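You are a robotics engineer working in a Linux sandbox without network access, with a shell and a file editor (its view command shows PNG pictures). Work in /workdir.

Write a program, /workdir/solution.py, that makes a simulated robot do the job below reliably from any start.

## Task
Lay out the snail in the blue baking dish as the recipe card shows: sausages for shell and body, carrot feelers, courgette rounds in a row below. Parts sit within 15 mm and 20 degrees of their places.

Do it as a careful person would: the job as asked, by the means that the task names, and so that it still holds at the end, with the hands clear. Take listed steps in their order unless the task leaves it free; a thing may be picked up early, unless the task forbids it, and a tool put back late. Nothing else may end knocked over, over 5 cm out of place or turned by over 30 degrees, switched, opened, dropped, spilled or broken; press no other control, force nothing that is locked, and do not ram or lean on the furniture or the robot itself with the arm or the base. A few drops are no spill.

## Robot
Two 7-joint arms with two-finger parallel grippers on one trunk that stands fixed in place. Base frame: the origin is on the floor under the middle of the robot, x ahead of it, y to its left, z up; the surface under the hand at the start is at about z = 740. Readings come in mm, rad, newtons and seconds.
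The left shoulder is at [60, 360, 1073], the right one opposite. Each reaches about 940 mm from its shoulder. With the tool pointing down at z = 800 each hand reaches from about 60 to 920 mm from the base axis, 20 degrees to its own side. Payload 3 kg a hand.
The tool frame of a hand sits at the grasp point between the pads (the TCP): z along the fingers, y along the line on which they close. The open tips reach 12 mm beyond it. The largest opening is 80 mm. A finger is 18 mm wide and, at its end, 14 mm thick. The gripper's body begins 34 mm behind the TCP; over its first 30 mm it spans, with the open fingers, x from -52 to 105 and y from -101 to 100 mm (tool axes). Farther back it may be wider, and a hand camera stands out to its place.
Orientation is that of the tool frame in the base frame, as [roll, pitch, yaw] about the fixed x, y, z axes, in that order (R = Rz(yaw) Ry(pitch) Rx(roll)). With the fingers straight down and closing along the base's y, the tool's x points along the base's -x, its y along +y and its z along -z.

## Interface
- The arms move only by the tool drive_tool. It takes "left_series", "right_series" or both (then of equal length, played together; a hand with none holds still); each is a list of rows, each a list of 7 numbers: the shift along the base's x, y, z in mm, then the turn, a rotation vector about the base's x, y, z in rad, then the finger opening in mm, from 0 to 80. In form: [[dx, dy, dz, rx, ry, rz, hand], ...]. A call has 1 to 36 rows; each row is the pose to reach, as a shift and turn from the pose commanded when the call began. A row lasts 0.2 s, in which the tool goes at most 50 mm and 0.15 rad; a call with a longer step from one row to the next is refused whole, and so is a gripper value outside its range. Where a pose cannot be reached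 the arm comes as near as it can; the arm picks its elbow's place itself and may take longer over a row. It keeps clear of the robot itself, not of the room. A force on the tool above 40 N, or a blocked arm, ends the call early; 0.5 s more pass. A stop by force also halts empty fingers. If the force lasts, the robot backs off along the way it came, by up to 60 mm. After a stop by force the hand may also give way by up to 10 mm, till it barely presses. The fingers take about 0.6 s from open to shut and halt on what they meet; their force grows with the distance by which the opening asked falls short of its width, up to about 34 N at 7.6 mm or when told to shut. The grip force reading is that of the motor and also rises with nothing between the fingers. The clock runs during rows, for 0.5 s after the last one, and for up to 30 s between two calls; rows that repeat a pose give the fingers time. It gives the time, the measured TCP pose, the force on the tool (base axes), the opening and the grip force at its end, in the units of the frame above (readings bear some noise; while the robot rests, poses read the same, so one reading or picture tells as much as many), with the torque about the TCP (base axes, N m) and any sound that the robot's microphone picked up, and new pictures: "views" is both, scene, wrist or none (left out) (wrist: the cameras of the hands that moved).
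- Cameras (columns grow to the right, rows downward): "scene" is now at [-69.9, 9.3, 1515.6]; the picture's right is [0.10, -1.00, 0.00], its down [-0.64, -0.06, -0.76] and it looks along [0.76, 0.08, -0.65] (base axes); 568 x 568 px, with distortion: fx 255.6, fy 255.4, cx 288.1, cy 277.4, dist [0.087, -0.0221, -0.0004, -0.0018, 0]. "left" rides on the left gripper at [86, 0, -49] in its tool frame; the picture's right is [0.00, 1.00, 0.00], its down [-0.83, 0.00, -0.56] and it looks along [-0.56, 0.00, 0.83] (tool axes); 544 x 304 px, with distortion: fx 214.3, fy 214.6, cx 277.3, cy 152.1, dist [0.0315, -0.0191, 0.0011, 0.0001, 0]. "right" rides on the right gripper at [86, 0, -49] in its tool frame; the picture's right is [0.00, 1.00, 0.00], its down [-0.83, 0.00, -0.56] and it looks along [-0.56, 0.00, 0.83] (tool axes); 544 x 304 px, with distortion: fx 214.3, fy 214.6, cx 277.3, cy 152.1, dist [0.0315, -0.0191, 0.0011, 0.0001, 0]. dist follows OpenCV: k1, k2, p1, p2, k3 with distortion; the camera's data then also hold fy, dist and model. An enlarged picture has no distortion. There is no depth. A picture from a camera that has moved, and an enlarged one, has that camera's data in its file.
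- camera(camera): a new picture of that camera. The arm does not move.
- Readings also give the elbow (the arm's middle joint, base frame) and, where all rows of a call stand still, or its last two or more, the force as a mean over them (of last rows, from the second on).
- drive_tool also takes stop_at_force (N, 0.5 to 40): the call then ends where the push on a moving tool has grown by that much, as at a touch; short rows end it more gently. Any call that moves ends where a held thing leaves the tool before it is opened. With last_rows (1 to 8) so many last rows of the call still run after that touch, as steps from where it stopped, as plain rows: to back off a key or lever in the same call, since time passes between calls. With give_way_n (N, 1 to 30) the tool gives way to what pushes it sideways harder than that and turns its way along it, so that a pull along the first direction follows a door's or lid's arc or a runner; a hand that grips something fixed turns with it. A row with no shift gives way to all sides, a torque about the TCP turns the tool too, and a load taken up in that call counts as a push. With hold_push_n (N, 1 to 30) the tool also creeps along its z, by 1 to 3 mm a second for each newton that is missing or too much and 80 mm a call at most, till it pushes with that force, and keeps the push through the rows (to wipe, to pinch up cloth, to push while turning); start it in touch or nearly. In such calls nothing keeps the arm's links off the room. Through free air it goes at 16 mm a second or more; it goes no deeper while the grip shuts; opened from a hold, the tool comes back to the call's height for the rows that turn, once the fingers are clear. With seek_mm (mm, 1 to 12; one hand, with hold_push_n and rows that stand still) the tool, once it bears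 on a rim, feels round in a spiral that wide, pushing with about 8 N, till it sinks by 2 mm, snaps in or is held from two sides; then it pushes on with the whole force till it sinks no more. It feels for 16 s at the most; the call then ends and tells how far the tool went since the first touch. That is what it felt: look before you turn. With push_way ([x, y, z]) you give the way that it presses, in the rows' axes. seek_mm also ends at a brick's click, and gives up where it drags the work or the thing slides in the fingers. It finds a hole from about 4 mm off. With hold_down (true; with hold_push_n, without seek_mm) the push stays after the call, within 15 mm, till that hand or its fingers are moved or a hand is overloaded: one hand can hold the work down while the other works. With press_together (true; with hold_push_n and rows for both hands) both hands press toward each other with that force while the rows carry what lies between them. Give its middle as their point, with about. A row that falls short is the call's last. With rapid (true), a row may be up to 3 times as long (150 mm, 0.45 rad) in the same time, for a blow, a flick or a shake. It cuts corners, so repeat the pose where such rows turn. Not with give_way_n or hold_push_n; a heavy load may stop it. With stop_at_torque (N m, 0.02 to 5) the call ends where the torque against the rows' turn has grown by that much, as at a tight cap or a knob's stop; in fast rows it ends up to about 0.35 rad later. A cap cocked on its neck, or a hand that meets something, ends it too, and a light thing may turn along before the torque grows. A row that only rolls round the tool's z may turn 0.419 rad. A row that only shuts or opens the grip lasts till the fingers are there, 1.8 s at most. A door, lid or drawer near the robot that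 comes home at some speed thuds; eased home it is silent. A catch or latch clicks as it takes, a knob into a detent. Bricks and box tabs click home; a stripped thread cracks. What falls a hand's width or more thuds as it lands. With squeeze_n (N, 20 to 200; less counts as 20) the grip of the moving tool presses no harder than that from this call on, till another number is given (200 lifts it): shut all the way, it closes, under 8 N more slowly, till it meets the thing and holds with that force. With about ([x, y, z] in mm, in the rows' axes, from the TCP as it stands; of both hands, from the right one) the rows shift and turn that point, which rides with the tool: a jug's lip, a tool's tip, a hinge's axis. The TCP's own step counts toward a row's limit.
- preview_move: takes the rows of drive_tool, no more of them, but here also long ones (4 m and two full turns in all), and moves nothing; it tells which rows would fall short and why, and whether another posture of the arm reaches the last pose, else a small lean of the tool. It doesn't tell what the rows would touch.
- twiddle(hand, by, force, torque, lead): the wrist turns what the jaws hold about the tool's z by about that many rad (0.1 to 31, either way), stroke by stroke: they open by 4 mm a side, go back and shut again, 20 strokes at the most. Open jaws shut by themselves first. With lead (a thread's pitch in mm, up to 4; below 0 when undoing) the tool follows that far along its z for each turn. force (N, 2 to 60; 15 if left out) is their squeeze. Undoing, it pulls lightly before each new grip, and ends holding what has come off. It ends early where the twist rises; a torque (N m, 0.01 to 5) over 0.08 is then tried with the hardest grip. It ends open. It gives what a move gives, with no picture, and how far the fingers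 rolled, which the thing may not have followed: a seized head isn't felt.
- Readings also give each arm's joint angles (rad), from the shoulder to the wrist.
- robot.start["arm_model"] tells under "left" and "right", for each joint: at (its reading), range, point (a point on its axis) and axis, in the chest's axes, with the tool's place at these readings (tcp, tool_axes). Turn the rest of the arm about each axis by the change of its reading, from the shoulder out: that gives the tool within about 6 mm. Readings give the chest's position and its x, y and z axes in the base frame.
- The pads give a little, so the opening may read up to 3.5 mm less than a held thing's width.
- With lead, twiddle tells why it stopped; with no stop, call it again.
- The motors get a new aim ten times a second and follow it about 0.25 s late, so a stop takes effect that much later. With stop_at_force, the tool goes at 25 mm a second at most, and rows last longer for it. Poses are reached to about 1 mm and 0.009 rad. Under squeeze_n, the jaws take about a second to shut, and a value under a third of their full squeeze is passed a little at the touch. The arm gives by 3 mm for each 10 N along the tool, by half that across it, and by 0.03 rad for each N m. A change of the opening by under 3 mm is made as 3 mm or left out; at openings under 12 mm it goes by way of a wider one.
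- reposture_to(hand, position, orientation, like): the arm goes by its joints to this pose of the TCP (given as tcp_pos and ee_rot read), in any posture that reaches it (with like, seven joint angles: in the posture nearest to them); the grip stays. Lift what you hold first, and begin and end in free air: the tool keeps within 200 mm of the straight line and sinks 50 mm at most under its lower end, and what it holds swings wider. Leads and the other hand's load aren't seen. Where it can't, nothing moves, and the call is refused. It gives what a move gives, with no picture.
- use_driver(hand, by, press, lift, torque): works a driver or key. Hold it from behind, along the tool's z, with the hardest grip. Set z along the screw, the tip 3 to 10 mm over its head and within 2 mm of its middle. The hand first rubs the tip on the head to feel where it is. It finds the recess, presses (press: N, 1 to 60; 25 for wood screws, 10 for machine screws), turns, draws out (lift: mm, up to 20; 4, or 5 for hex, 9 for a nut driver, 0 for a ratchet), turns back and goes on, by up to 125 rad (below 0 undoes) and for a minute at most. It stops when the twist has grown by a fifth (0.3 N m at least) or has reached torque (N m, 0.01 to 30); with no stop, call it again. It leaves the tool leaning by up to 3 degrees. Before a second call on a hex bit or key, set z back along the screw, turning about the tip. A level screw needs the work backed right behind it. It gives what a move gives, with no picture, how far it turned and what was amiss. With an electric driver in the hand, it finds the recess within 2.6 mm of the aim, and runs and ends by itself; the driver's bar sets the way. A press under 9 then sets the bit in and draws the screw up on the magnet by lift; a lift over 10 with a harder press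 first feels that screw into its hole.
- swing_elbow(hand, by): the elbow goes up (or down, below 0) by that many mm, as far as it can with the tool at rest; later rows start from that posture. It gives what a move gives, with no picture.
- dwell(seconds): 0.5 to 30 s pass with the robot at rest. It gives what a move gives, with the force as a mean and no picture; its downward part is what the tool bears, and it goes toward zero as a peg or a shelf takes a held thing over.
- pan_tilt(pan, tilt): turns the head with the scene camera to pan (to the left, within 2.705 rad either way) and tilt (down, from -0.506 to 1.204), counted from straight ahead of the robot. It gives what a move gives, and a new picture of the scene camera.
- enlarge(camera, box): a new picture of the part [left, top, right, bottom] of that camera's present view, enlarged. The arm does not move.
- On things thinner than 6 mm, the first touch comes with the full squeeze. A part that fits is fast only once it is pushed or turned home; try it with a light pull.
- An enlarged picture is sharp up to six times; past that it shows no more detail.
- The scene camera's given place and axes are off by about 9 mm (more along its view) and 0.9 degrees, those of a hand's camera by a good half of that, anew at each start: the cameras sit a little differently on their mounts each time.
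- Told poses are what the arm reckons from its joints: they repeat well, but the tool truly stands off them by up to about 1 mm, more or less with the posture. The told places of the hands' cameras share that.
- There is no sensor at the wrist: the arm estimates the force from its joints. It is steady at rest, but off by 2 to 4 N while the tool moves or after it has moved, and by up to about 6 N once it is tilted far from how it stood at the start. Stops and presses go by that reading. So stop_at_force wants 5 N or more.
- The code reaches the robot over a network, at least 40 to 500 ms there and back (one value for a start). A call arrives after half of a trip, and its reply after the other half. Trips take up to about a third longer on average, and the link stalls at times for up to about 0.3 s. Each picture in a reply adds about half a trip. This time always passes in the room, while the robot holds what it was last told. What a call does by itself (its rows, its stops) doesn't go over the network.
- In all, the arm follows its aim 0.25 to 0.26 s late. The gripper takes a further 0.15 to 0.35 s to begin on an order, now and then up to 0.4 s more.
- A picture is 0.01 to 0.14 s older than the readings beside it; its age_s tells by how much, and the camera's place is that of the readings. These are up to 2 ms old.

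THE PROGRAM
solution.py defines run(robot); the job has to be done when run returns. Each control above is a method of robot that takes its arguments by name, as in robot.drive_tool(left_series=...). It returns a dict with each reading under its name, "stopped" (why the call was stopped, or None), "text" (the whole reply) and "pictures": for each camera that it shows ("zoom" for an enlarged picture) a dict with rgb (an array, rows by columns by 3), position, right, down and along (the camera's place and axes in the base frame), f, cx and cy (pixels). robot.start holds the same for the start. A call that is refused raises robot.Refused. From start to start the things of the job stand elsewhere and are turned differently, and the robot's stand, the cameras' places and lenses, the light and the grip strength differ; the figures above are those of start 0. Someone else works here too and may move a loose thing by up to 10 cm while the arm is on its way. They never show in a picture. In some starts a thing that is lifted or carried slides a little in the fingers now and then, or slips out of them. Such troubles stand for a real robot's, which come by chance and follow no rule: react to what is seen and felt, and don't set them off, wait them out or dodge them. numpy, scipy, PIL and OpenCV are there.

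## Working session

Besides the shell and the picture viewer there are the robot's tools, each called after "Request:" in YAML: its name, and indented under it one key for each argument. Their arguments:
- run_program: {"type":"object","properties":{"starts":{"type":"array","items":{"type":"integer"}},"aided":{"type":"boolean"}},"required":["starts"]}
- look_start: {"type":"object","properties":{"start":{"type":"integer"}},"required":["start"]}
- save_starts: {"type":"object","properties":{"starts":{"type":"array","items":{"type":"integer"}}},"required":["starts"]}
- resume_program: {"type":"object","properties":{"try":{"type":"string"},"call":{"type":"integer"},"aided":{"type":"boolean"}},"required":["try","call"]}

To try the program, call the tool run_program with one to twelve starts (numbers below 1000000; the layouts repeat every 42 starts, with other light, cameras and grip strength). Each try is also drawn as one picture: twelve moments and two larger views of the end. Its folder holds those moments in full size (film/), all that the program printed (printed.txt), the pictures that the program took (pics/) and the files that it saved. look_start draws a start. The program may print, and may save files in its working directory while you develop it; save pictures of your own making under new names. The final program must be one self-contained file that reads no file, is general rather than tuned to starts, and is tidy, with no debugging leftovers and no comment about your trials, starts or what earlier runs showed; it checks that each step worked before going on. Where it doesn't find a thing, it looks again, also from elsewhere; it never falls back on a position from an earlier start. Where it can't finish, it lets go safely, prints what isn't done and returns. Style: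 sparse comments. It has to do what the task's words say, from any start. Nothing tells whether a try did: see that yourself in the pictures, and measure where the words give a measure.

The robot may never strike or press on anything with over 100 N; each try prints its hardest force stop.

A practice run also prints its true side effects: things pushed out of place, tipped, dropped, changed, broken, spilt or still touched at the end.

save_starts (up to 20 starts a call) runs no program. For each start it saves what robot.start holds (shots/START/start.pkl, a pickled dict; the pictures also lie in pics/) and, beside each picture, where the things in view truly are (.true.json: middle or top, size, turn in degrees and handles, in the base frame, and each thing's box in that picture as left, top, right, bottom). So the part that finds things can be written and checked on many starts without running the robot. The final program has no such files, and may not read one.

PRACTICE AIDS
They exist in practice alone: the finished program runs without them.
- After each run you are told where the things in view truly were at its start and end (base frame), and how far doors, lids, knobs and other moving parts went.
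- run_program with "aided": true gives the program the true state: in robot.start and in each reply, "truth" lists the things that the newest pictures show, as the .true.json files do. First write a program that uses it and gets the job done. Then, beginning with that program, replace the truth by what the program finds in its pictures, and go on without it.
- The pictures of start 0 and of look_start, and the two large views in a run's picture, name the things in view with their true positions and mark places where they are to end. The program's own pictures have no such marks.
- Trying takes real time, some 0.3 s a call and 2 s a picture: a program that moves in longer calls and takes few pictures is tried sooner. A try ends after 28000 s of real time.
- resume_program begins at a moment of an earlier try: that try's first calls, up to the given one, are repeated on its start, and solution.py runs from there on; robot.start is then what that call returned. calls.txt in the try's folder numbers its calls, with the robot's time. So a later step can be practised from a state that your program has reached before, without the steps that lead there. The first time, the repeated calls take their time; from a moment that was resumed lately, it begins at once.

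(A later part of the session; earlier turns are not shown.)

```bash
cd /workdir && ls && wc -l src/* && cat src/a_geom.py
```

```text
base1.py
cal1.py
collect1.py
d1.py
d2.py
dishes.pkl
dishfit.py
dist.py
lib.py
m2.py
m3.py
mont.py
pics
plan.py
rl.py
runs
shots
solution.py
src
start0
stats.py
t_nudge.py
t_perc.py
t_plan.py
tmp
util.py
v1.py
v2.py
v3.py
v4.py
v5.py
vis.py
  330 src/a_geom.py
  363 src/b_vision.py
  132 src/c_arm.py
   17 src/collect.py
  223 src/d_plan.py
   33 src/z_dev.py
 1098 total
"""Lay out the sausage snail of the recipe card in the blue baking dish. Lengths are in mm."""
import copy

import cv2
import numpy as np
from scipy.ndimage import binary_fill_holes, map_coordinates, uniform_filter1d
from scipy.spatial.transform import Rotation

TABLE_Z, BOARD_Z, FLOOR_Z, RIM_Z = 740.0, 752.0, 758.0, 792.0
UP = np.array([0.0, 0.0, 1.0])
DOWN = np.diag([-1.0, 1.0, -1.0])
TIP = 12.4

# The card's view from above, step by step: kind, middle (right of and above the dish's middle), turn in degrees.
RECIPE = [
    [("round", x, -95.3, 0) for x in (150, 100, 50, 0, -50, -100, -150)],
    [("horseshoe", -64.0, 17.8, 90), ("tight", -24.0, 34.8, -90), ("long", -85.1, 63.1, 45),
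     ("long", -85.2, -27.5, 135), ("short", -4.4, 69.8, -45), ("short", -4.4, -0.5, -135)],
    [("straight", 12.5, -52.6, 0), ("straight", 85.5, -12.0, 68), ("carrot", 86.0, 71.6, 108),
     ("carrot", 137.3, 61.5, 50)],
]


# ---------------------------------------------------------------- geometry

def norm(a):
    return np.linalg.norm(a, axis=-1)


def unit(a):
    return a / (norm(a)[..., None] + 1e-12)


def dot(a, b):
    return (a * b).sum(-1)


def rot(vector):
    vector = np.array(vector, float)
    return Rotation.from_rotvec(vector.reshape(-1, 3)).as_matrix().reshape(*vector.shape, 3)


def inverse(matrix):
    return np.swapaxes(matrix, -1, -2)


def turned(matrix, vector):
    return (matrix @ vector[..., None])[..., 0]


def rotvec(matrix):
    return Rotation.from_matrix(matrix).as_rotvec()


def rot_z(angle):
    return rot(np.multiply.outer(angle, UP))


def wrap(angle):
    return (angle + np.pi) % (2 * np.pi) - np.pi


def swing(a, b):
    """The shortest turn from direction a to direction b, as a rotation vector."""
    axis = np.cross(a, b)
    return unit(axis) * np.arctan2(norm(axis), dot(a, b))[..., None]


def rect_distance(points, hx, hy, corner=0.0):
    x, y = abs(points[..., 0]) - hx + corner, abs(points[..., 1]) - hy + corner
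    return np.hypot(np.maximum(x, 0), np.maximum(y, 0)) + np.minimum(np.maximum(x, y), 0) - corner


def extrude(flat, height):
    return np.hypot(np.maximum(flat, 0), np.maximum(height, 0)) + np.minimum(np.maximum(flat, height), 0)


def rect_loop(hx, hy, corner, step):
    """Points round a rounded rectangle, and their outward normals."""
    points, normals = [], []
    for i, signs in enumerate([(1, 1, 0), (-1, 1, 0), (-1, -1, 0), (1, -1, 0)]):
        centre = np.array([hx - corner, hy - corner, 0]) * signs
        for a in (i + np.linspace(0, 1, 7 if corner else 2)) * np.pi / 2:
            normals.append(np.array([np.cos(a), np.sin(a), 0]))
            points.append(centre + corner * normals[-1])
        start, normal, length = points[-1], normals[-1], 2 * ((hy if i % 2 else hx) - corner)
        for s in np.linspace(0, length, int(length / step) + 2)[1:-1]:
            points.append(start + s * np.cross(UP, normal))
            normals.append(normal)
    return np.array(points), np.array(normals)


def facing(normals, outward):
    return normals * np.where(dot(normals, outward) < 0, -1, 1)[:, None]


class Tube:
    """A sausage: an arc along x that bulges toward +y, with round ends."""
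    colour, radius, half_height = "meat", 9.3, 9.0

    def __init__(self, bend, half_length):
        self.bend, self.half_length, self.half_angle = bend, half_length, half_length / bend
        self.hub = -bend * (1 + np.cos(self.half_angle)) / 2
        self.beads, self.tangents = self.spine(np.linspace(-half_length, half_length, 15))
        self.bead_radius = self.radius
        ball = unit(np.array([(x, y, z) for x in (-1, 0, 1) for y in (-1, 0, 1) for z in (-1, 0, 1) if x or y or z]))
        self.skin = (self.beads[:, None] + ball * [self.radius, self.radius, self.half_height]).reshape(-1, 3)
        self.skin = self.skin[self.distance(self.skin) > -0.6]

    def spine(self, s):
        a = np.asarray(s) / self.bend
        return (np.stack([self.bend * np.sin(a), self.hub + self.bend * np.cos(a), 0 * a], -1),
                np.stack([np.cos(a), -np.sin(a), 0 * a], -1))

    def distance(self, points):
        x, y = points[..., 0], points[..., 1] - self.hub
        a = np.clip(np.arctan2(x, y), -self.half_angle, self.half_angle)
        return np.sqrt((x - self.bend * np.sin(a)) ** 2 + (y - self.bend * np.cos(a)) ** 2
                       + points[..., 2] ** 2) - self.radius

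    def grips(self):
        """Places to grip, the directions along the pads there, and their costs."""
        if self.bend < 25:
            return np.array([self.beads[7], self.beads[0] * (0, 1, 0)]), np.eye(3)[:2], np.array([0, 0.8])
        s = np.linspace(-1, 1, 13)
        return *self.spine(s * (self.half_length - 3)), 0.4 * s ** 2 + 0.8 * s ** 6

    def extent(self, centre, along, across):
        """From where to where the part reaches across a grip, between the pads."""
        beads = self.spine(np.linspace(-1, 1, 61) * self.half_length)[0] - centre[:, None]
        square = self.radius ** 2 - np.maximum(abs(dot(beads, along[:, None])) - 9, 0) ** 2
        middle, half = dot(beads, across[:, None]), np.where(square > 0, np.sqrt(abs(square)), -np.inf)
        return (middle - half).min(1), (middle + half).max(1)

    def outline(self, eye):
        sight = unit(self.beads - eye)
        side = unit(np.cross(self.tangents, sight))
        centres, normals = [self.beads, self.beads], [side, -side]
        a = np.linspace(0, np.pi, 9)[1:-1, None]
        for i, way in ((0, -1), (-1, 1)):
            centres.append(np.tile(self.beads[i], (len(a), 1)))
            normals.append(np.cos(a) * side[i] + way * np.sin(a) * np.cross(sight[i], side[i]))
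        normals = np.vstack(normals)
        points = np.vstack(centres) + self.radius * normals
        free = norm(np.cross(self.beads - eye, unit(points - eye)[:, None])).min(1) > self.radius - 0.4
        return points[free], normals[free]


class Slab:
    """An upright prism on a rounded rectangle."""

    def __init__(self, colour, hx, hy, corner, half_height, step=5.0):
        self.colour, self.size, self.half_height = colour, (hx, hy, corner), half_height
        self.loop, self.normals = rect_loop(hx, hy, corner, step)
        self.skin = np.vstack([self.loop + z * half_height * UP for z in (-1, 0, 1)])
        self.beads, self.bead_radius = (self.loop - 0.8 * half_height * self.normals)[::2], 1.25 * half_height

    def distance(self, points):
        return extrude(rect_distance(points, *self.size), abs(points[..., 2]) - self.half_height)

    def grips(self):
        if self.size[2]:
            return np.zeros((12, 3)), rot_z(np.arange(12) * np.pi / 12)[..., 0], np.zeros(12)
        centres = np.vstack([np.outer(np.arange(-18, 19, 6), (1, 0, 0)), np.outer((-6, -3, 0, 3, 6), (0, 1, 0))])
        return centres, np.eye(3)[[0] * 7 + [1] * 5], norm(centres / (18, 6, 1)) ** 2 + np.repeat((0, 0.6), (7, 5))

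    def extent(self, centre, along, across):
        reach = dot(self.skin - centre[:, None], across[:, None])
        return reach.min(1), reach.max(1)

    def outline(self, eye):
        front = dot(self.loop - eye, self.normals) < 0
        points, normals = [], []
        for way in (1, -1):
            edge = self.loop + way * self.half_height * UP
            shown = front != (way * eye[2] > self.half_height)
            across = unit(np.cross(np.cross(UP, self.normals), edge - eye))
            points.append(edge[shown])
            normals.append(facing(across, self.normals + way * UP)[shown])
        flip = front != np.roll(front, 1)
        for z in (-0.5, 0, 0.5):
            edge = (self.loop + np.roll(self.loop, 1, 0))[flip] / 2 + z * self.half_height * UP
            points.append(edge)
            normals.append(facing(unit(np.cross(UP, edge - eye)), edge))
        return np.vstack(points), np.vstack(normals)


class Dish:
    """Its origin is the middle of the rim."""
    colour, size, half_height = "blue", (135.0, 190.0, 25.0), RIM_Z - 2.5 - BOARD_Z

    def __init__(self):
        self.loop, self.normals = rect_loop(*self.size, 12.0)

    def distance(self, points):
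        flat, z = rect_distance(points, *self.size), points[..., 2]
        return np.minimum(extrude(abs(flat + 0.5) - 3.5, z - 2.5), extrude(flat, z + RIM_Z - 2.5 - FLOOR_Z))

    def outline(self, eye):
        sight = unit(self.loop - eye)
        normals = facing(unit(np.cross(np.cross(UP, self.normals), sight)), self.normals)
        shown = dot(sight, self.normals) > -0.12
        return (self.loop + 2.5 * normals)[shown], normals[shown]


SHAPES = {
    "long": Tube(71.0, 44.2), "short": Tube(54.3, 31.0), "horseshoe": Tube(37.0, 46.8), "tight": Tube(20.2, 19.4),
    "straight": Tube(1e4, 38.2), "carrot": Slab("orange", 25, 6.5, 0, 6.5), "round": Slab("green", 18, 18, 18, 7),
    "board": Slab("white", 170, 430, 0, 6, 20.0), "dish": Dish(),
}
PERIOD = {"round": np.pi / 12, "straight": np.pi, "carrot": np.pi}


class Body:
    def __init__(self, kind, p=(0, 0, 0), R=np.eye(3)):
        self.kind, self.shape = kind, SHAPES[kind]
        self.p, self.R = np.array(p, float), R
        self.flat, self.known, self.views, self.searches = True, False, [], 0

    def moved(self, p, R):
        other = copy.copy(self)
        other.p, other.R = np.array(p, float), R
        return other

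    def local(self, points):
        return (points - self.p) @ self.R

    def world(self, points):
        return points @ self.R.T + self.p

    def distance(self, points):
        return self.shape.distance(self.local(points))

    @property
    def yaw(self):
        return np.arctan2(self.R[1, 0], self.R[0, 0])

    @property
    def tilt(self):
        return np.arccos(min(abs(self.R[2, 2]), 1.0))

    def face_up(self):
        """Of the poses that look alike, take the one with z uppermost."""
        if self.kind == "straight":
            y = unit(np.cross(UP, self.R[:, 0]))
            self.R = np.column_stack([self.R[:, 0], y, np.cross(self.R[:, 0], y)])
        elif self.kind == "carrot":
            self.R = max((self.R @ rot([k * np.pi / 2, 0, 0]) for k in range(4)), key=lambda R: R[2, 2])
        elif self.R[2, 2] < 0:
            self.R = self.R @ DOWN

    def offset(self, other):
        """How far apart two poses of a part are, in mm and rad."""
        period = PERIOD.get(self.kind, 2 * np.pi)
        turn = abs((self.yaw - other.yaw + period / 2) % period - period / 2)
        return norm(self.p - other.p), 0.0 if self.kind == "round" else turn


class World:
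    """The table with the board, the dish, the card that leans behind them, and the parts."""
    CARD_FOOT, CARD_MIDDLE, CARD_HALF, CARD_LEAN = 198.0, 17.0, 218.0, 0.34

    def __init__(self, x, y, yaw):
        self.dish = Body("dish", (x, y, RIM_Z - 2.5), rot_z(yaw))
        self.board = Body("board", (x, y, BOARD_Z - 6), rot_z(yaw))
        self.parts = [Body(slot[0]) for step in RECIPE for slot in step]

    def goal(self, slot):
        kind, right, above, turn = slot
        p = self.dish.world(np.array([above, -right, 0.0]))
        p[2] = FLOOR_Z + SHAPES[kind].half_height
        return Body(kind, p, rot_z(self.dish.yaw + np.radians(turn - 90)))

    def level(self, points):
        on_board = rect_distance(self.board.local(points), *self.board.shape.size) < 0
        in_dish = rect_distance(self.dish.local(points), *Dish.size) < 0
        return np.where(in_dish, FLOOR_Z, np.where(on_board, BOARD_Z, TABLE_Z))

    def behind_card(self, local):
        return (local[..., 0] - self.CARD_FOOT - self.CARD_LEAN * (local[..., 2] + 6)) / np.hypot(1, self.CARD_LEAN)

    def card_distance(self, points):
        local = self.board.local(points)
        return extrude(-self.behind_card(local), abs(local[..., 1] - self.CARD_MIDDLE) - self.CARD_HALF) - 3

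    def fixed_distance(self, points):
        return np.minimum.reduce([points[..., 2] - TABLE_Z, self.board.distance(points), self.dish.distance(points),
                                  self.card_distance(points)])

    def others(self, skip=None):
        return [part for part in self.parts if part.known and part is not skip]

    def part_distance(self, points, skip=None):
        result = np.full(points.shape[:-1], 60.0)
        x, y = np.ascontiguousarray(points[..., 0]), np.ascontiguousarray(points[..., 1])
        low = points[..., 2] < 815
        for part in self.others(skip):
            near = low & (abs(x - part.p[0]) < 85) & (abs(y - part.p[1]) < 85)
            result[near] = np.minimum(result[near], part.distance(points[near]))
        return result

    def distance(self, points, skip=None):
        return np.minimum(self.fixed_distance(points), self.part_distance(points, skip))

    def hidden(self, eye, points):
        """Whether the board's edge, the dish's wall or the card stands between the eye and the points."""
        def sight_at(z):
            return points + (eye - points) * ((z - points[:, 2]) / (eye[2] - points[:, 2]))[:, None]
        board = (points[:, 2] < BOARD_Z - 0.5) & (self.board.distance(sight_at(BOARD_Z)) < 1)
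        foot, rim = (rect_distance(self.dish.local(q), *Dish.size) for q in (points, sight_at(RIM_Z)))
        wall = (points[:, 2] < RIM_Z - 8) & ((foot * rim < 0) | (abs(rim) < 6))
        a, b = self.board.local(points), self.board.local(eye)
        depth_a, depth_b = self.behind_card(a), self.behind_card(b)
        crossing = a[:, 1] + (b[1] - a[:, 1]) * depth_a / np.maximum(depth_a - depth_b, 1e-6)
        return board | wall | ((depth_a > 0) & (abs(crossing - self.CARD_MIDDLE) < self.CARD_HALF))


def finger_points(opening):
    """The outline of both fingers in the tool frame: a block at the tip, flaring out toward the hand."""
    one = [(x, y, z) for x in (-9, -3, 3, 9) for y, z in
           ((0, TIP), (7, TIP), (14, TIP), (14, 7), (14, 2), (14, -3), (17.5, -9), (21, -15), (24.5, -21), (29, -29))]
    one = np.array(one + [(x, 0, 5) for x in (-9, 9)], float)
    one = one + np.multiply.outer(np.asarray(opening) / 2, (0, 1, 0))[..., None, :]
    return np.concatenate([one, one * (1, -1, 1)], -2)


HAND_POINTS = np.vstack([rect_loop(30, 101, 0, 16)[0] - 34 * UP, rect_loop(52, 101, 0, 40)[0] - 62 * UP,
                         rect_loop(20, 23, 0, 16)[0] + (86, 0, -36), rect_loop(24, 23, 0, 30)[0] + (94, 0, -70),
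                         rect_loop(11, 60, 0, 16)[0] + (-41, 0, -40)]
                        + [rect_loop(60, 60, 60, 99)[0][::4] - z * UP for z in (130, 200, 260)])
```

```bash
cd /workdir && cat src/b_vision.py
```

```text
# ---------------------------------------------------------------- vision

class Camera:
    """A camera's white point, and its mounting error as a shift and turn in its own axes."""

    def __init__(self):
        self.white, self.shift, self.turn = np.zeros(3), np.zeros(3), np.zeros(3)


class View:
    def __init__(self, picture, camera, tool=None):
        self.camera, self.rgb, self.scores = camera, picture["rgb"], {}
        u, _, vt = np.linalg.svd(np.array([picture["right"], picture["down"], picture["along"]], float))
        self.told_R, self.told_p = u @ vt, np.array(picture["position"], float)
        self.f = np.array([picture["f"], picture.get("fy", picture["f"])])
        self.centre = np.array([picture["cx"], picture["cy"]])
        self.lens = np.array(picture.get("dist", np.zeros(5)), float)
        self.tool, self.mask = tool, None

    @property
    def p(self):
        return self.told_p + self.camera.shift @ self.told_R

    @property
    def R(self):
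        return self.told_R @ rot(self.camera.turn @ self.told_R).T

    def project(self, points):
        q = (points - self.p) @ self.R.T
        x, y = (q[..., k] / np.maximum(q[..., 2], 1e-3) for k in (0, 1))
        r2 = np.minimum(x * x + y * y, 2.6)
        k1, k2, p1, p2, k3 = self.lens
        gain = 1 + r2 * (k1 + r2 * (k2 + r2 * k3))
        x, y = x * gain + 2 * p1 * x * y + p2 * (r2 + 2 * x * x), y * gain + p1 * (r2 + 2 * y * y) + 2 * p2 * x * y
        return np.clip(np.stack([x, y], -1) * self.f + self.centre, -5000, 5000)

    def shows(self, points):
        """Whether the points fall in the picture, clear of the fingers."""
        if self.mask is None:
            self.mask = np.zeros(self.rgb.shape[:2], np.uint8)
            self.mask[3:-3, 3:-3] = 1
            if self.tool:
                p, R, opening = self.tool
                for finger in np.split(finger_points(opening), 2):
                    root = finger[finger[:, 2] < 0]
                    for piece in (finger[finger[:, 2] > -4] - 1.5 * UP, np.vstack([root, root * (1, 1, 0) - 34 * UP])):
                        hull = cv2.convexHull(np.int32(self.project(piece @ R.T + p)))
                        cv2.fillPoly(self.mask, [hull], 0)
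                        cv2.polylines(self.mask, [hull], True, 0, 6)
        pixels = np.int32(np.clip(self.project(points) + 0.5, 0, np.array(self.mask.shape[::-1]) - 1))
        return self.mask[pixels[..., 1], pixels[..., 0]] > 0

    def log_colour(self):
        return np.log(cv2.GaussianBlur(self.rgb.astype(np.float32), (0, 0), 0.8) + 8)

    def score(self, colour, points):
        """How much the picture has that colour at the points, from 0 to 1."""
        if colour not in self.scores:
            red, green, blue = np.moveaxis(self.log_colour() - self.camera.white, -1, 0)
            u, v = red - green, green - blue
            greenness = np.minimum(v - 1.4 * u, v - 0.85 * u)
            wood = greenness[(u > 0.06) & (u < 0.3)]
            wood = np.clip(np.percentile(wood, 85), 0.01, 0.09) if len(wood) > 3000 else 0.01
            value = {"meat": (u - 0.65 * v - 0.05) / 0.15, "red": (u - 0.14) / 0.24,
                     "orange": np.minimum((u + v - 0.45) / 0.36, (v - 0.7 * u - 0.01) / 0.14),
                     "green": np.minimum(greenness - wood - 0.02, 0.25 - u) / 0.11,
                     "blue": -(u + v + 0.05) / 0.24, "white": 1.25 - (u + v) / 0.28}[colour]
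            self.scores[colour] = np.clip(value, 0, 1).astype(np.float32)
        pixels = self.project(points)
        return map_coordinates(self.scores[colour], [pixels[..., 1], pixels[..., 0]], order=1, mode="nearest")

    def merit(self, points):
        """Near, steep views count the most."""
        sight = self.p - points
        return self.shows(points) * (sight[..., 2] / norm(sight)) * (200 / norm(sight))


def balance_white(world, views):
    grid = np.array([(x, side * y, 6.0) for x in range(-150, 151, 15) for y in range(250, 411, 15) for side in (1, -1)])
    points = world.board.world(grid)
    for camera in {view.camera for view in views}:
        samples = []
        for view in (view for view in views if view.camera is camera):
            pixels = np.int32(view.project(points[view.shows(points) & ~world.hidden(view.p, points)]))
            samples.append(view.log_colour()[pixels[:, 1], pixels[:, 0]])
            view.scores = {}
        samples = np.vstack(samples)
        camera.white = np.median(samples - samples[:, 1:2], 0)


def overlapped(world, view, points, colour, skip):
    """Whether another part covers the points in the view, or joins them in the same colour."""
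    result = np.zeros(len(points), bool)
    eye = view.p
    sight, depth = unit(points - eye), norm(points - eye)
    for part in world.others(skip):
        if norm(np.cross(part.p - eye, sight)).min(initial=99) < 60:
            beads = part.world(part.shape.beads) - eye
            along = sight @ beads.T
            near = dot(beads, beads) - along ** 2 < (part.shape.bead_radius + 1.0) ** 2
            alike = (part.shape.colour == "green") == (colour == "green")
            result |= (near & ((along < depth[:, None] + 5) | alike)).any(1)
    return result


def find_edges(world, body, view, span, skip):
    """Visible outline points of a body, their normals, the way from them to the seen edge, and px per mm."""
    eye = view.p
    points, normals = body.shape.outline(body.local(eye))
    points, normals = body.world(points), normals @ body.R.T
    shown = view.shows(points) & view.shows(points + normals) & ~world.hidden(eye, points + 0.6 * UP)
    points, normals = points[shown], normals[shown]
    shown = ~overlapped(world, view, points, body.shape.colour, skip)
    points, normals = points[shown], normals[shown]
    scale = norm(view.project(points + normals) - view.project(points))
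    if not len(points):
        return points, normals, scale, scale
    pitch = np.maximum(0.5 / scale, 0.3)
    count = int(span / np.median(pitch)) + 8
    steps = np.arange(-count, count + 1)
    colour = "red" if body.kind == "carrot" else body.shape.colour
    profile = view.score(colour, points[:, None] + (pitch[:, None] * steps)[..., None] * normals[:, None])
    smooth = uniform_filter1d(profile, 5, axis=1)
    drop = smooth[:, :-9] - smooth[:, 9:]
    above, below = profile[:, 4:-5], profile[:, 5:-4]
    valid = (above >= 0.5) & (below < 0.5) & (drop > 0.4)
    way = pitch[:, None] * (steps[4:-5] + (above - 0.5) / np.maximum(above - below, 1e-6))
    pick = np.arange(len(points)), np.where(valid, drop - 0.4 * abs(way) / span, -9).argmax(1)
    return points, normals, np.where(valid[pick], way[pick], np.nan), scale


def adjust(world, bodies, views, spans, stiffness, cameras=(), skip=None):
    """Move the bodies, and the mounts of the given cameras, till the outlines lie on the seen edges.

    stiffness(body) weighs a body's shift and turn away from the pose that it had before."""
    anchors = [(body.p.copy(), body.R, stiffness(body)) for body in bodies]
    size = 7 * len(bodies) + 6 * len(cameras)
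    for span in spans:
        rows, ways, prior, pull = [], [], np.zeros((size, size)), np.zeros(size)
        for i, body in enumerate(bodies):
            k = 7 * i
            p, R, weight = anchors[i]
            prior[k:k + 6, k:k + 6], prior[k + 6, k + 6] = weight, 8.0
            pull[k:k + 6] = weight @ np.r_[p - body.p, rotvec(R @ body.R.T)]
            for view in views:
                points, normals, way, scale = find_edges(world, body, view, span, skip or body)
                seen = ~np.isnan(way)
                points, normals, scale = points[seen], normals[seen], np.minimum(scale[seen], 2.0)
                row = np.zeros((len(points), size))
                row[:, k:k + 7] = np.c_[normals, np.cross(points - body.p, normals), 1 / scale]
                if view.camera in cameras:
                    j = 7 * len(bodies) + 6 * cameras.index(view.camera)
                    row[:, j:j + 6] = -np.c_[normals @ view.told_R.T, np.cross(points - view.p, normals) @ view.told_R.T]
                rows.append(row * scale[:, None])
                ways.append(way[seen] * scale)
        for i, camera in enumerate(cameras):
            j = 7 * len(bodies) + 6 * i
            weight = np.array([5, 5, 12, 0.012, 0.012, 0.012]) ** -2.0
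            prior[j:j + 6, j:j + 6], pull[j:j + 6] = np.diag(weight), -weight * np.r_[camera.shift, camera.turn]
        rows, ways, step = np.vstack(rows), np.concatenate(ways), np.zeros(size)
        for width in (0.6 * span, 0.3 * span, 0.25 * span):
            weighted = rows.T / (1 + ((ways - rows @ step) / width) ** 2)
            step = np.linalg.solve(weighted @ rows + prior, weighted @ ways + pull)
        for i, body in enumerate(bodies):
            body.p, body.R = body.p + step[7 * i:7 * i + 3], rot(step[7 * i + 3:7 * i + 6]) @ body.R
        for i, camera in enumerate(cameras):
            change = step[7 * len(bodies) + 6 * i:][:6]
            camera.shift, camera.turn = camera.shift + change[:3], camera.turn + change[3:]


def leeway(*sigmas):
    return np.diag(np.array(sigmas, float) ** -2)


def sliding(body):
    return leeway(20, 20, 0.01, 1e-4, 1e-4, 0.5)


def floating(body):
    return leeway(20, 20, 8, 0.4, 0.4, 0.5)


def agreement(world, body, views, skip=None):
    """The share of the visible outline that lies on an edge, and how many of its points are visible."""
    hits = total = 0
    for view in views:
        _, _, way, scale = find_edges(world, body, view, 3.0, skip or body)
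        miss = np.nan_to_num(way, nan=99.0) / np.maximum(1.6 / scale, 1.4)
        hits, total = hits + (1 / (1 + miss ** 4)).sum(), total + len(way)
    return hits / max(total, 1), total


def best_views(body, views, count=4):
    merit = [view.merit(body.world(body.shape.beads)).mean() for view in views]
    return [views[i] for i in np.argsort(merit)[::-1][:count] if merit[i] > 0.12]


def laid_flat(world, body):
    flat = body.moved(body.p, rot(swing(body.R[:, 2], UP)) @ body.R)
    flat.p[2], flat.flat = world.level(body.p) + body.shape.half_height, True
    return flat


def fit(world, guess, views, spans, skip):
    """The pose near the guess that the views show, taken as flat where that fits as well; and its agreement."""
    free = guess.moved(guess.p, guess.R)
    free.views, free.flat = views, False
    adjust(world, [free], views, spans, floating, skip=skip)
    free.face_up()
    options = [(free, 0.0)]
    flat = laid_flat(world, free)
    if abs(flat.p[2] - free.p[2]) < 6:
        adjust(world, [flat], views, (4, 3, 2), sliding, skip=skip)
        skin = flat.world(flat.shape.skin)
        alone = np.ptp(world.level(flat.p + 1.1 * (skin - flat.p))) == 0 and world.part_distance(skin, skip).min() > -2
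        if world.fixed_distance(skin).min() > -2.5:
            options.append((flat, 0.2 if alone else 0.06))
    best = guess, 0.0, 0.0
    for body, bonus in options:
        quality, total = agreement(world, body, views, skip)
        skin = body.world(body.shape.skin)
        rests = world.fixed_distance(skin).min() > -6 and world.distance(skin, skip).min() < 6
        if rests and total >= 20 and (body.tilt < 1.2 or body.kind == "round") and quality + bonus > best[2]:
            best = body, quality, quality + bonus
    return best[:2]


def adopt(part, found):
    part.p, part.R, part.flat, part.views, part.known = found.p, found.R, found.flat, found.views, True


def template_guesses(world, kind, blob, grid):
    """Flat poses of that kind which cover the blob of the top-down map best."""
    shape, cell = SHAPES[kind], norm(grid[0, 1] - grid[0, 0])
    span = np.arange(-30, 31) * cell
    patch = np.stack([*np.meshgrid(span, span, indexing="ij"), np.zeros((61, 61))], -1)
    found = []
    for yaw in [0.0] if kind == "round" else np.arange(0, PERIOD.get(kind, 2 * np.pi), np.pi / 12):
        distance = shape.distance(patch @ rot_z(yaw))
        inside, ring = distance < 0, (distance > 2) & (distance < 9)
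        match = cv2.filter2D(blob, -1, np.float32(inside / inside.sum() - 0.7 * ring / ring.sum()),
                             borderType=cv2.BORDER_CONSTANT)
        at = np.unravel_index(match.argmax(), match.shape)
        found.append((match[at], laid_flat(world, Body(kind, grid[at], rot_z(world.board.yaw + yaw)))))
    found.sort(key=lambda pair: -pair[0])
    guesses = []
    for match, guess in found:
        if match > max(0.3, found[0][0] - 0.25) and all(guess.offset(other)[1] > 1 for other in guesses):
            guesses.append(guess)
    return guesses[:2]


def detect(world, views):
    """Look in the views for the parts whose places aren't known."""
    xs, ys = np.meshgrid(np.arange(-340, 300, 2.0), np.arange(-590, 590, 2.0), indexing="ij")
    grid = world.board.world(np.stack([xs, ys, 0 * xs + 14], -1))
    points = grid.reshape(-1, 3)
    weights = [(view.merit(points) * ~world.hidden(view.p, points)) ** 6 for view in views]
    for colour in ("green", "orange", "meat"):
        if all(part.known for part in world.parts if part.shape.colour == colour):
            continue
        chart = sum(w * view.score(colour, points) for w, view in zip(weights, views)) / (sum(weights) + 1e-5)
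        chart = np.float32(chart.reshape(xs.shape))
        chart = np.maximum(chart, binary_fill_holes(chart > 0.45) * np.float32(0.8 if colour == "green" else 0))
        tried = {}
        while True:
            missing = {part.kind: part for part in world.parts if not part.known and part.shape.colour == colour}
            for part in world.others():
                near = norm(grid - part.p) < 70
                chart[near] *= part.distance(grid[near] * (1, 1, 0) + part.p[2] * UP) > 3
            solid = cv2.morphologyEx(np.uint8(chart > 0.45), cv2.MORPH_OPEN, np.ones((4, 4)))
            count, labels, stats, _ = cv2.connectedComponentsWithStats(solid)
            options = []
            for i in (i for i in range(1, count) if 50 < stats[i, 4] < 3000):
                left, top, width, height, _ = stats[i]
                box = np.s_[max(top - 12, 0):top + height + 12, max(left - 12, 0):left + width + 12]
                for kind in missing:
                    key = (kind, *stats[i])
                    if key not in tried:
                        tried[key] = fit_blob(world, kind, chart[box] * (labels[box] == i), grid[box], views)
                    found, quality = tried[key]
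                    if quality > 0.6:
                        inside = labels[box] == i
                        distance = found.distance(grid[box] * (1, 1, 0) + found.p[2] * UP)
                        if inside[distance < 0].sum() > 0.5 * (distance < 0).sum():
                            options.append((quality + 0.5 * (distance[inside] < 4).mean(), key))
            if not options:
                break
            key = max(options)[1]
            adopt(missing[key[0]], tried[key][0])
            tried[key] = None, 0


def fit_blob(world, kind, blob, grid, views):
    best = None, 0.0
    for leans in ([(0, 0)], [(0.7, 0), (-0.7, 0)] + [(0, 0.7), (0, -0.7), (1.5, 0), (0, 1.5)] * (kind == "round")):
        for guess in template_guesses(world, kind, blob, grid):
            chosen = best_views(guess, views)
            for lean in leans if chosen else ():
                start = guess.moved(guess.p, guess.R @ rot([*lean, 0]))
                best = max(best, fit(world, start, chosen, (12, 9, 6, 4, 3, 2), start), key=lambda pair: pair[1])
        if not 0.4 < best[1] < 0.85:
            break
    return best


def track(world, part, view):
    """Confirm or correct a part's pose by a new view; a part that isn't there any more becomes unknown."""
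    if view.merit(part.world(part.shape.beads)).mean() < 0.45 or agreement(world, part, [view])[1] < 18:
        return
    trial = part.moved(part.p, part.R)
    adjust(world, [trial], [view], (9, 6, 4, 3, 2), sliding, skip=part)
    shift, turn = trial.offset(part)
    quality = agreement(world, trial, [view], part)[0]
    if quality > 0.55 and shift < 2.5 and turn < 0.07 and part.views:
        part.views = best_views(part, part.views + [view])
        adjust(world, [part], part.views, (3, 2), sliding if part.flat else floating)
    elif quality > 0.7 and part.flat and world.level(trial.p) == world.level(part.p):
        trial.views = [view]
        adopt(part, trial)
    else:
        part.known = False


def spot_dish(view):
    """The dish's rough place (x, y, yaw) in a view from the head, or None."""
    xs, ys = np.meshgrid(np.arange(300, 1100, 4.0), np.arange(-600, 600, 4.0), indexing="ij")
    grid = np.stack([xs, ys, 0 * xs + (FLOOR_Z + RIM_Z) / 2], -1)
    colour = view.log_colour()
    pixels = view.project(grid)
    blue = map_coordinates(colour[..., 2] - colour[..., 0], [pixels[..., 1], pixels[..., 0]], order=1)
    for threshold in (0.26, 0.2, 0.34, 0.14, 0.42, 0.08):
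        mask = cv2.morphologyEx(np.uint8(blue > threshold), cv2.MORPH_CLOSE, np.ones((3, 3)))
        mask = cv2.morphologyEx(mask, cv2.MORPH_OPEN, np.ones((7, 7)))
        for contour in cv2.findContours(mask, cv2.RETR_EXTERNAL, cv2.CHAIN_APPROX_NONE)[0]:
            (x, y), (a, b), angle = cv2.minAreaRect(np.float32(grid[contour[:, 0, 1], contour[:, 0, 0], :2]))
            if 245 < min(a, b) < 320 and 360 < max(a, b) < 425 and 16 * cv2.contourArea(contour) > 0.8 * a * b:
                return x, y, wrap(2 * np.radians(angle + (90 if a > b else 0))) / 2
    return None


def calibrate(world, views):
    """Fit the dish, the board and the cameras' mounts to the views."""
    cameras = list(dict.fromkeys(view.camera for view in views))
    balance_white(world, views)
    adjust(world, [world.dish], views, (30, 20, 12), sliding)
    adjust(world, [world.dish], views, (20, 12, 8, 5, 3, 2), sliding, cameras)
    world.board = world.board.moved(world.dish.p * (1, 1, 0) + (BOARD_Z - 6) * UP, world.dish.R)
    for view in views:
        view.mask = None
    balance_white(world, views)
    adjust(world, [world.board], views, (20, 10, 5, 3), sliding)


def refine(world, views):
    """Fit the mounts once more, to the parts that lie flat as well."""
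    cameras = list(dict.fromkeys(view.camera for view in views))
    flat = [part for part in world.others() if part.flat]
    adjust(world, [world.dish, world.board] + flat, views, (3, 2, 2), sliding, cameras)
    for part in world.others():
        adopt(part, fit(world, part, part.views, (3, 2), part)[0])
```

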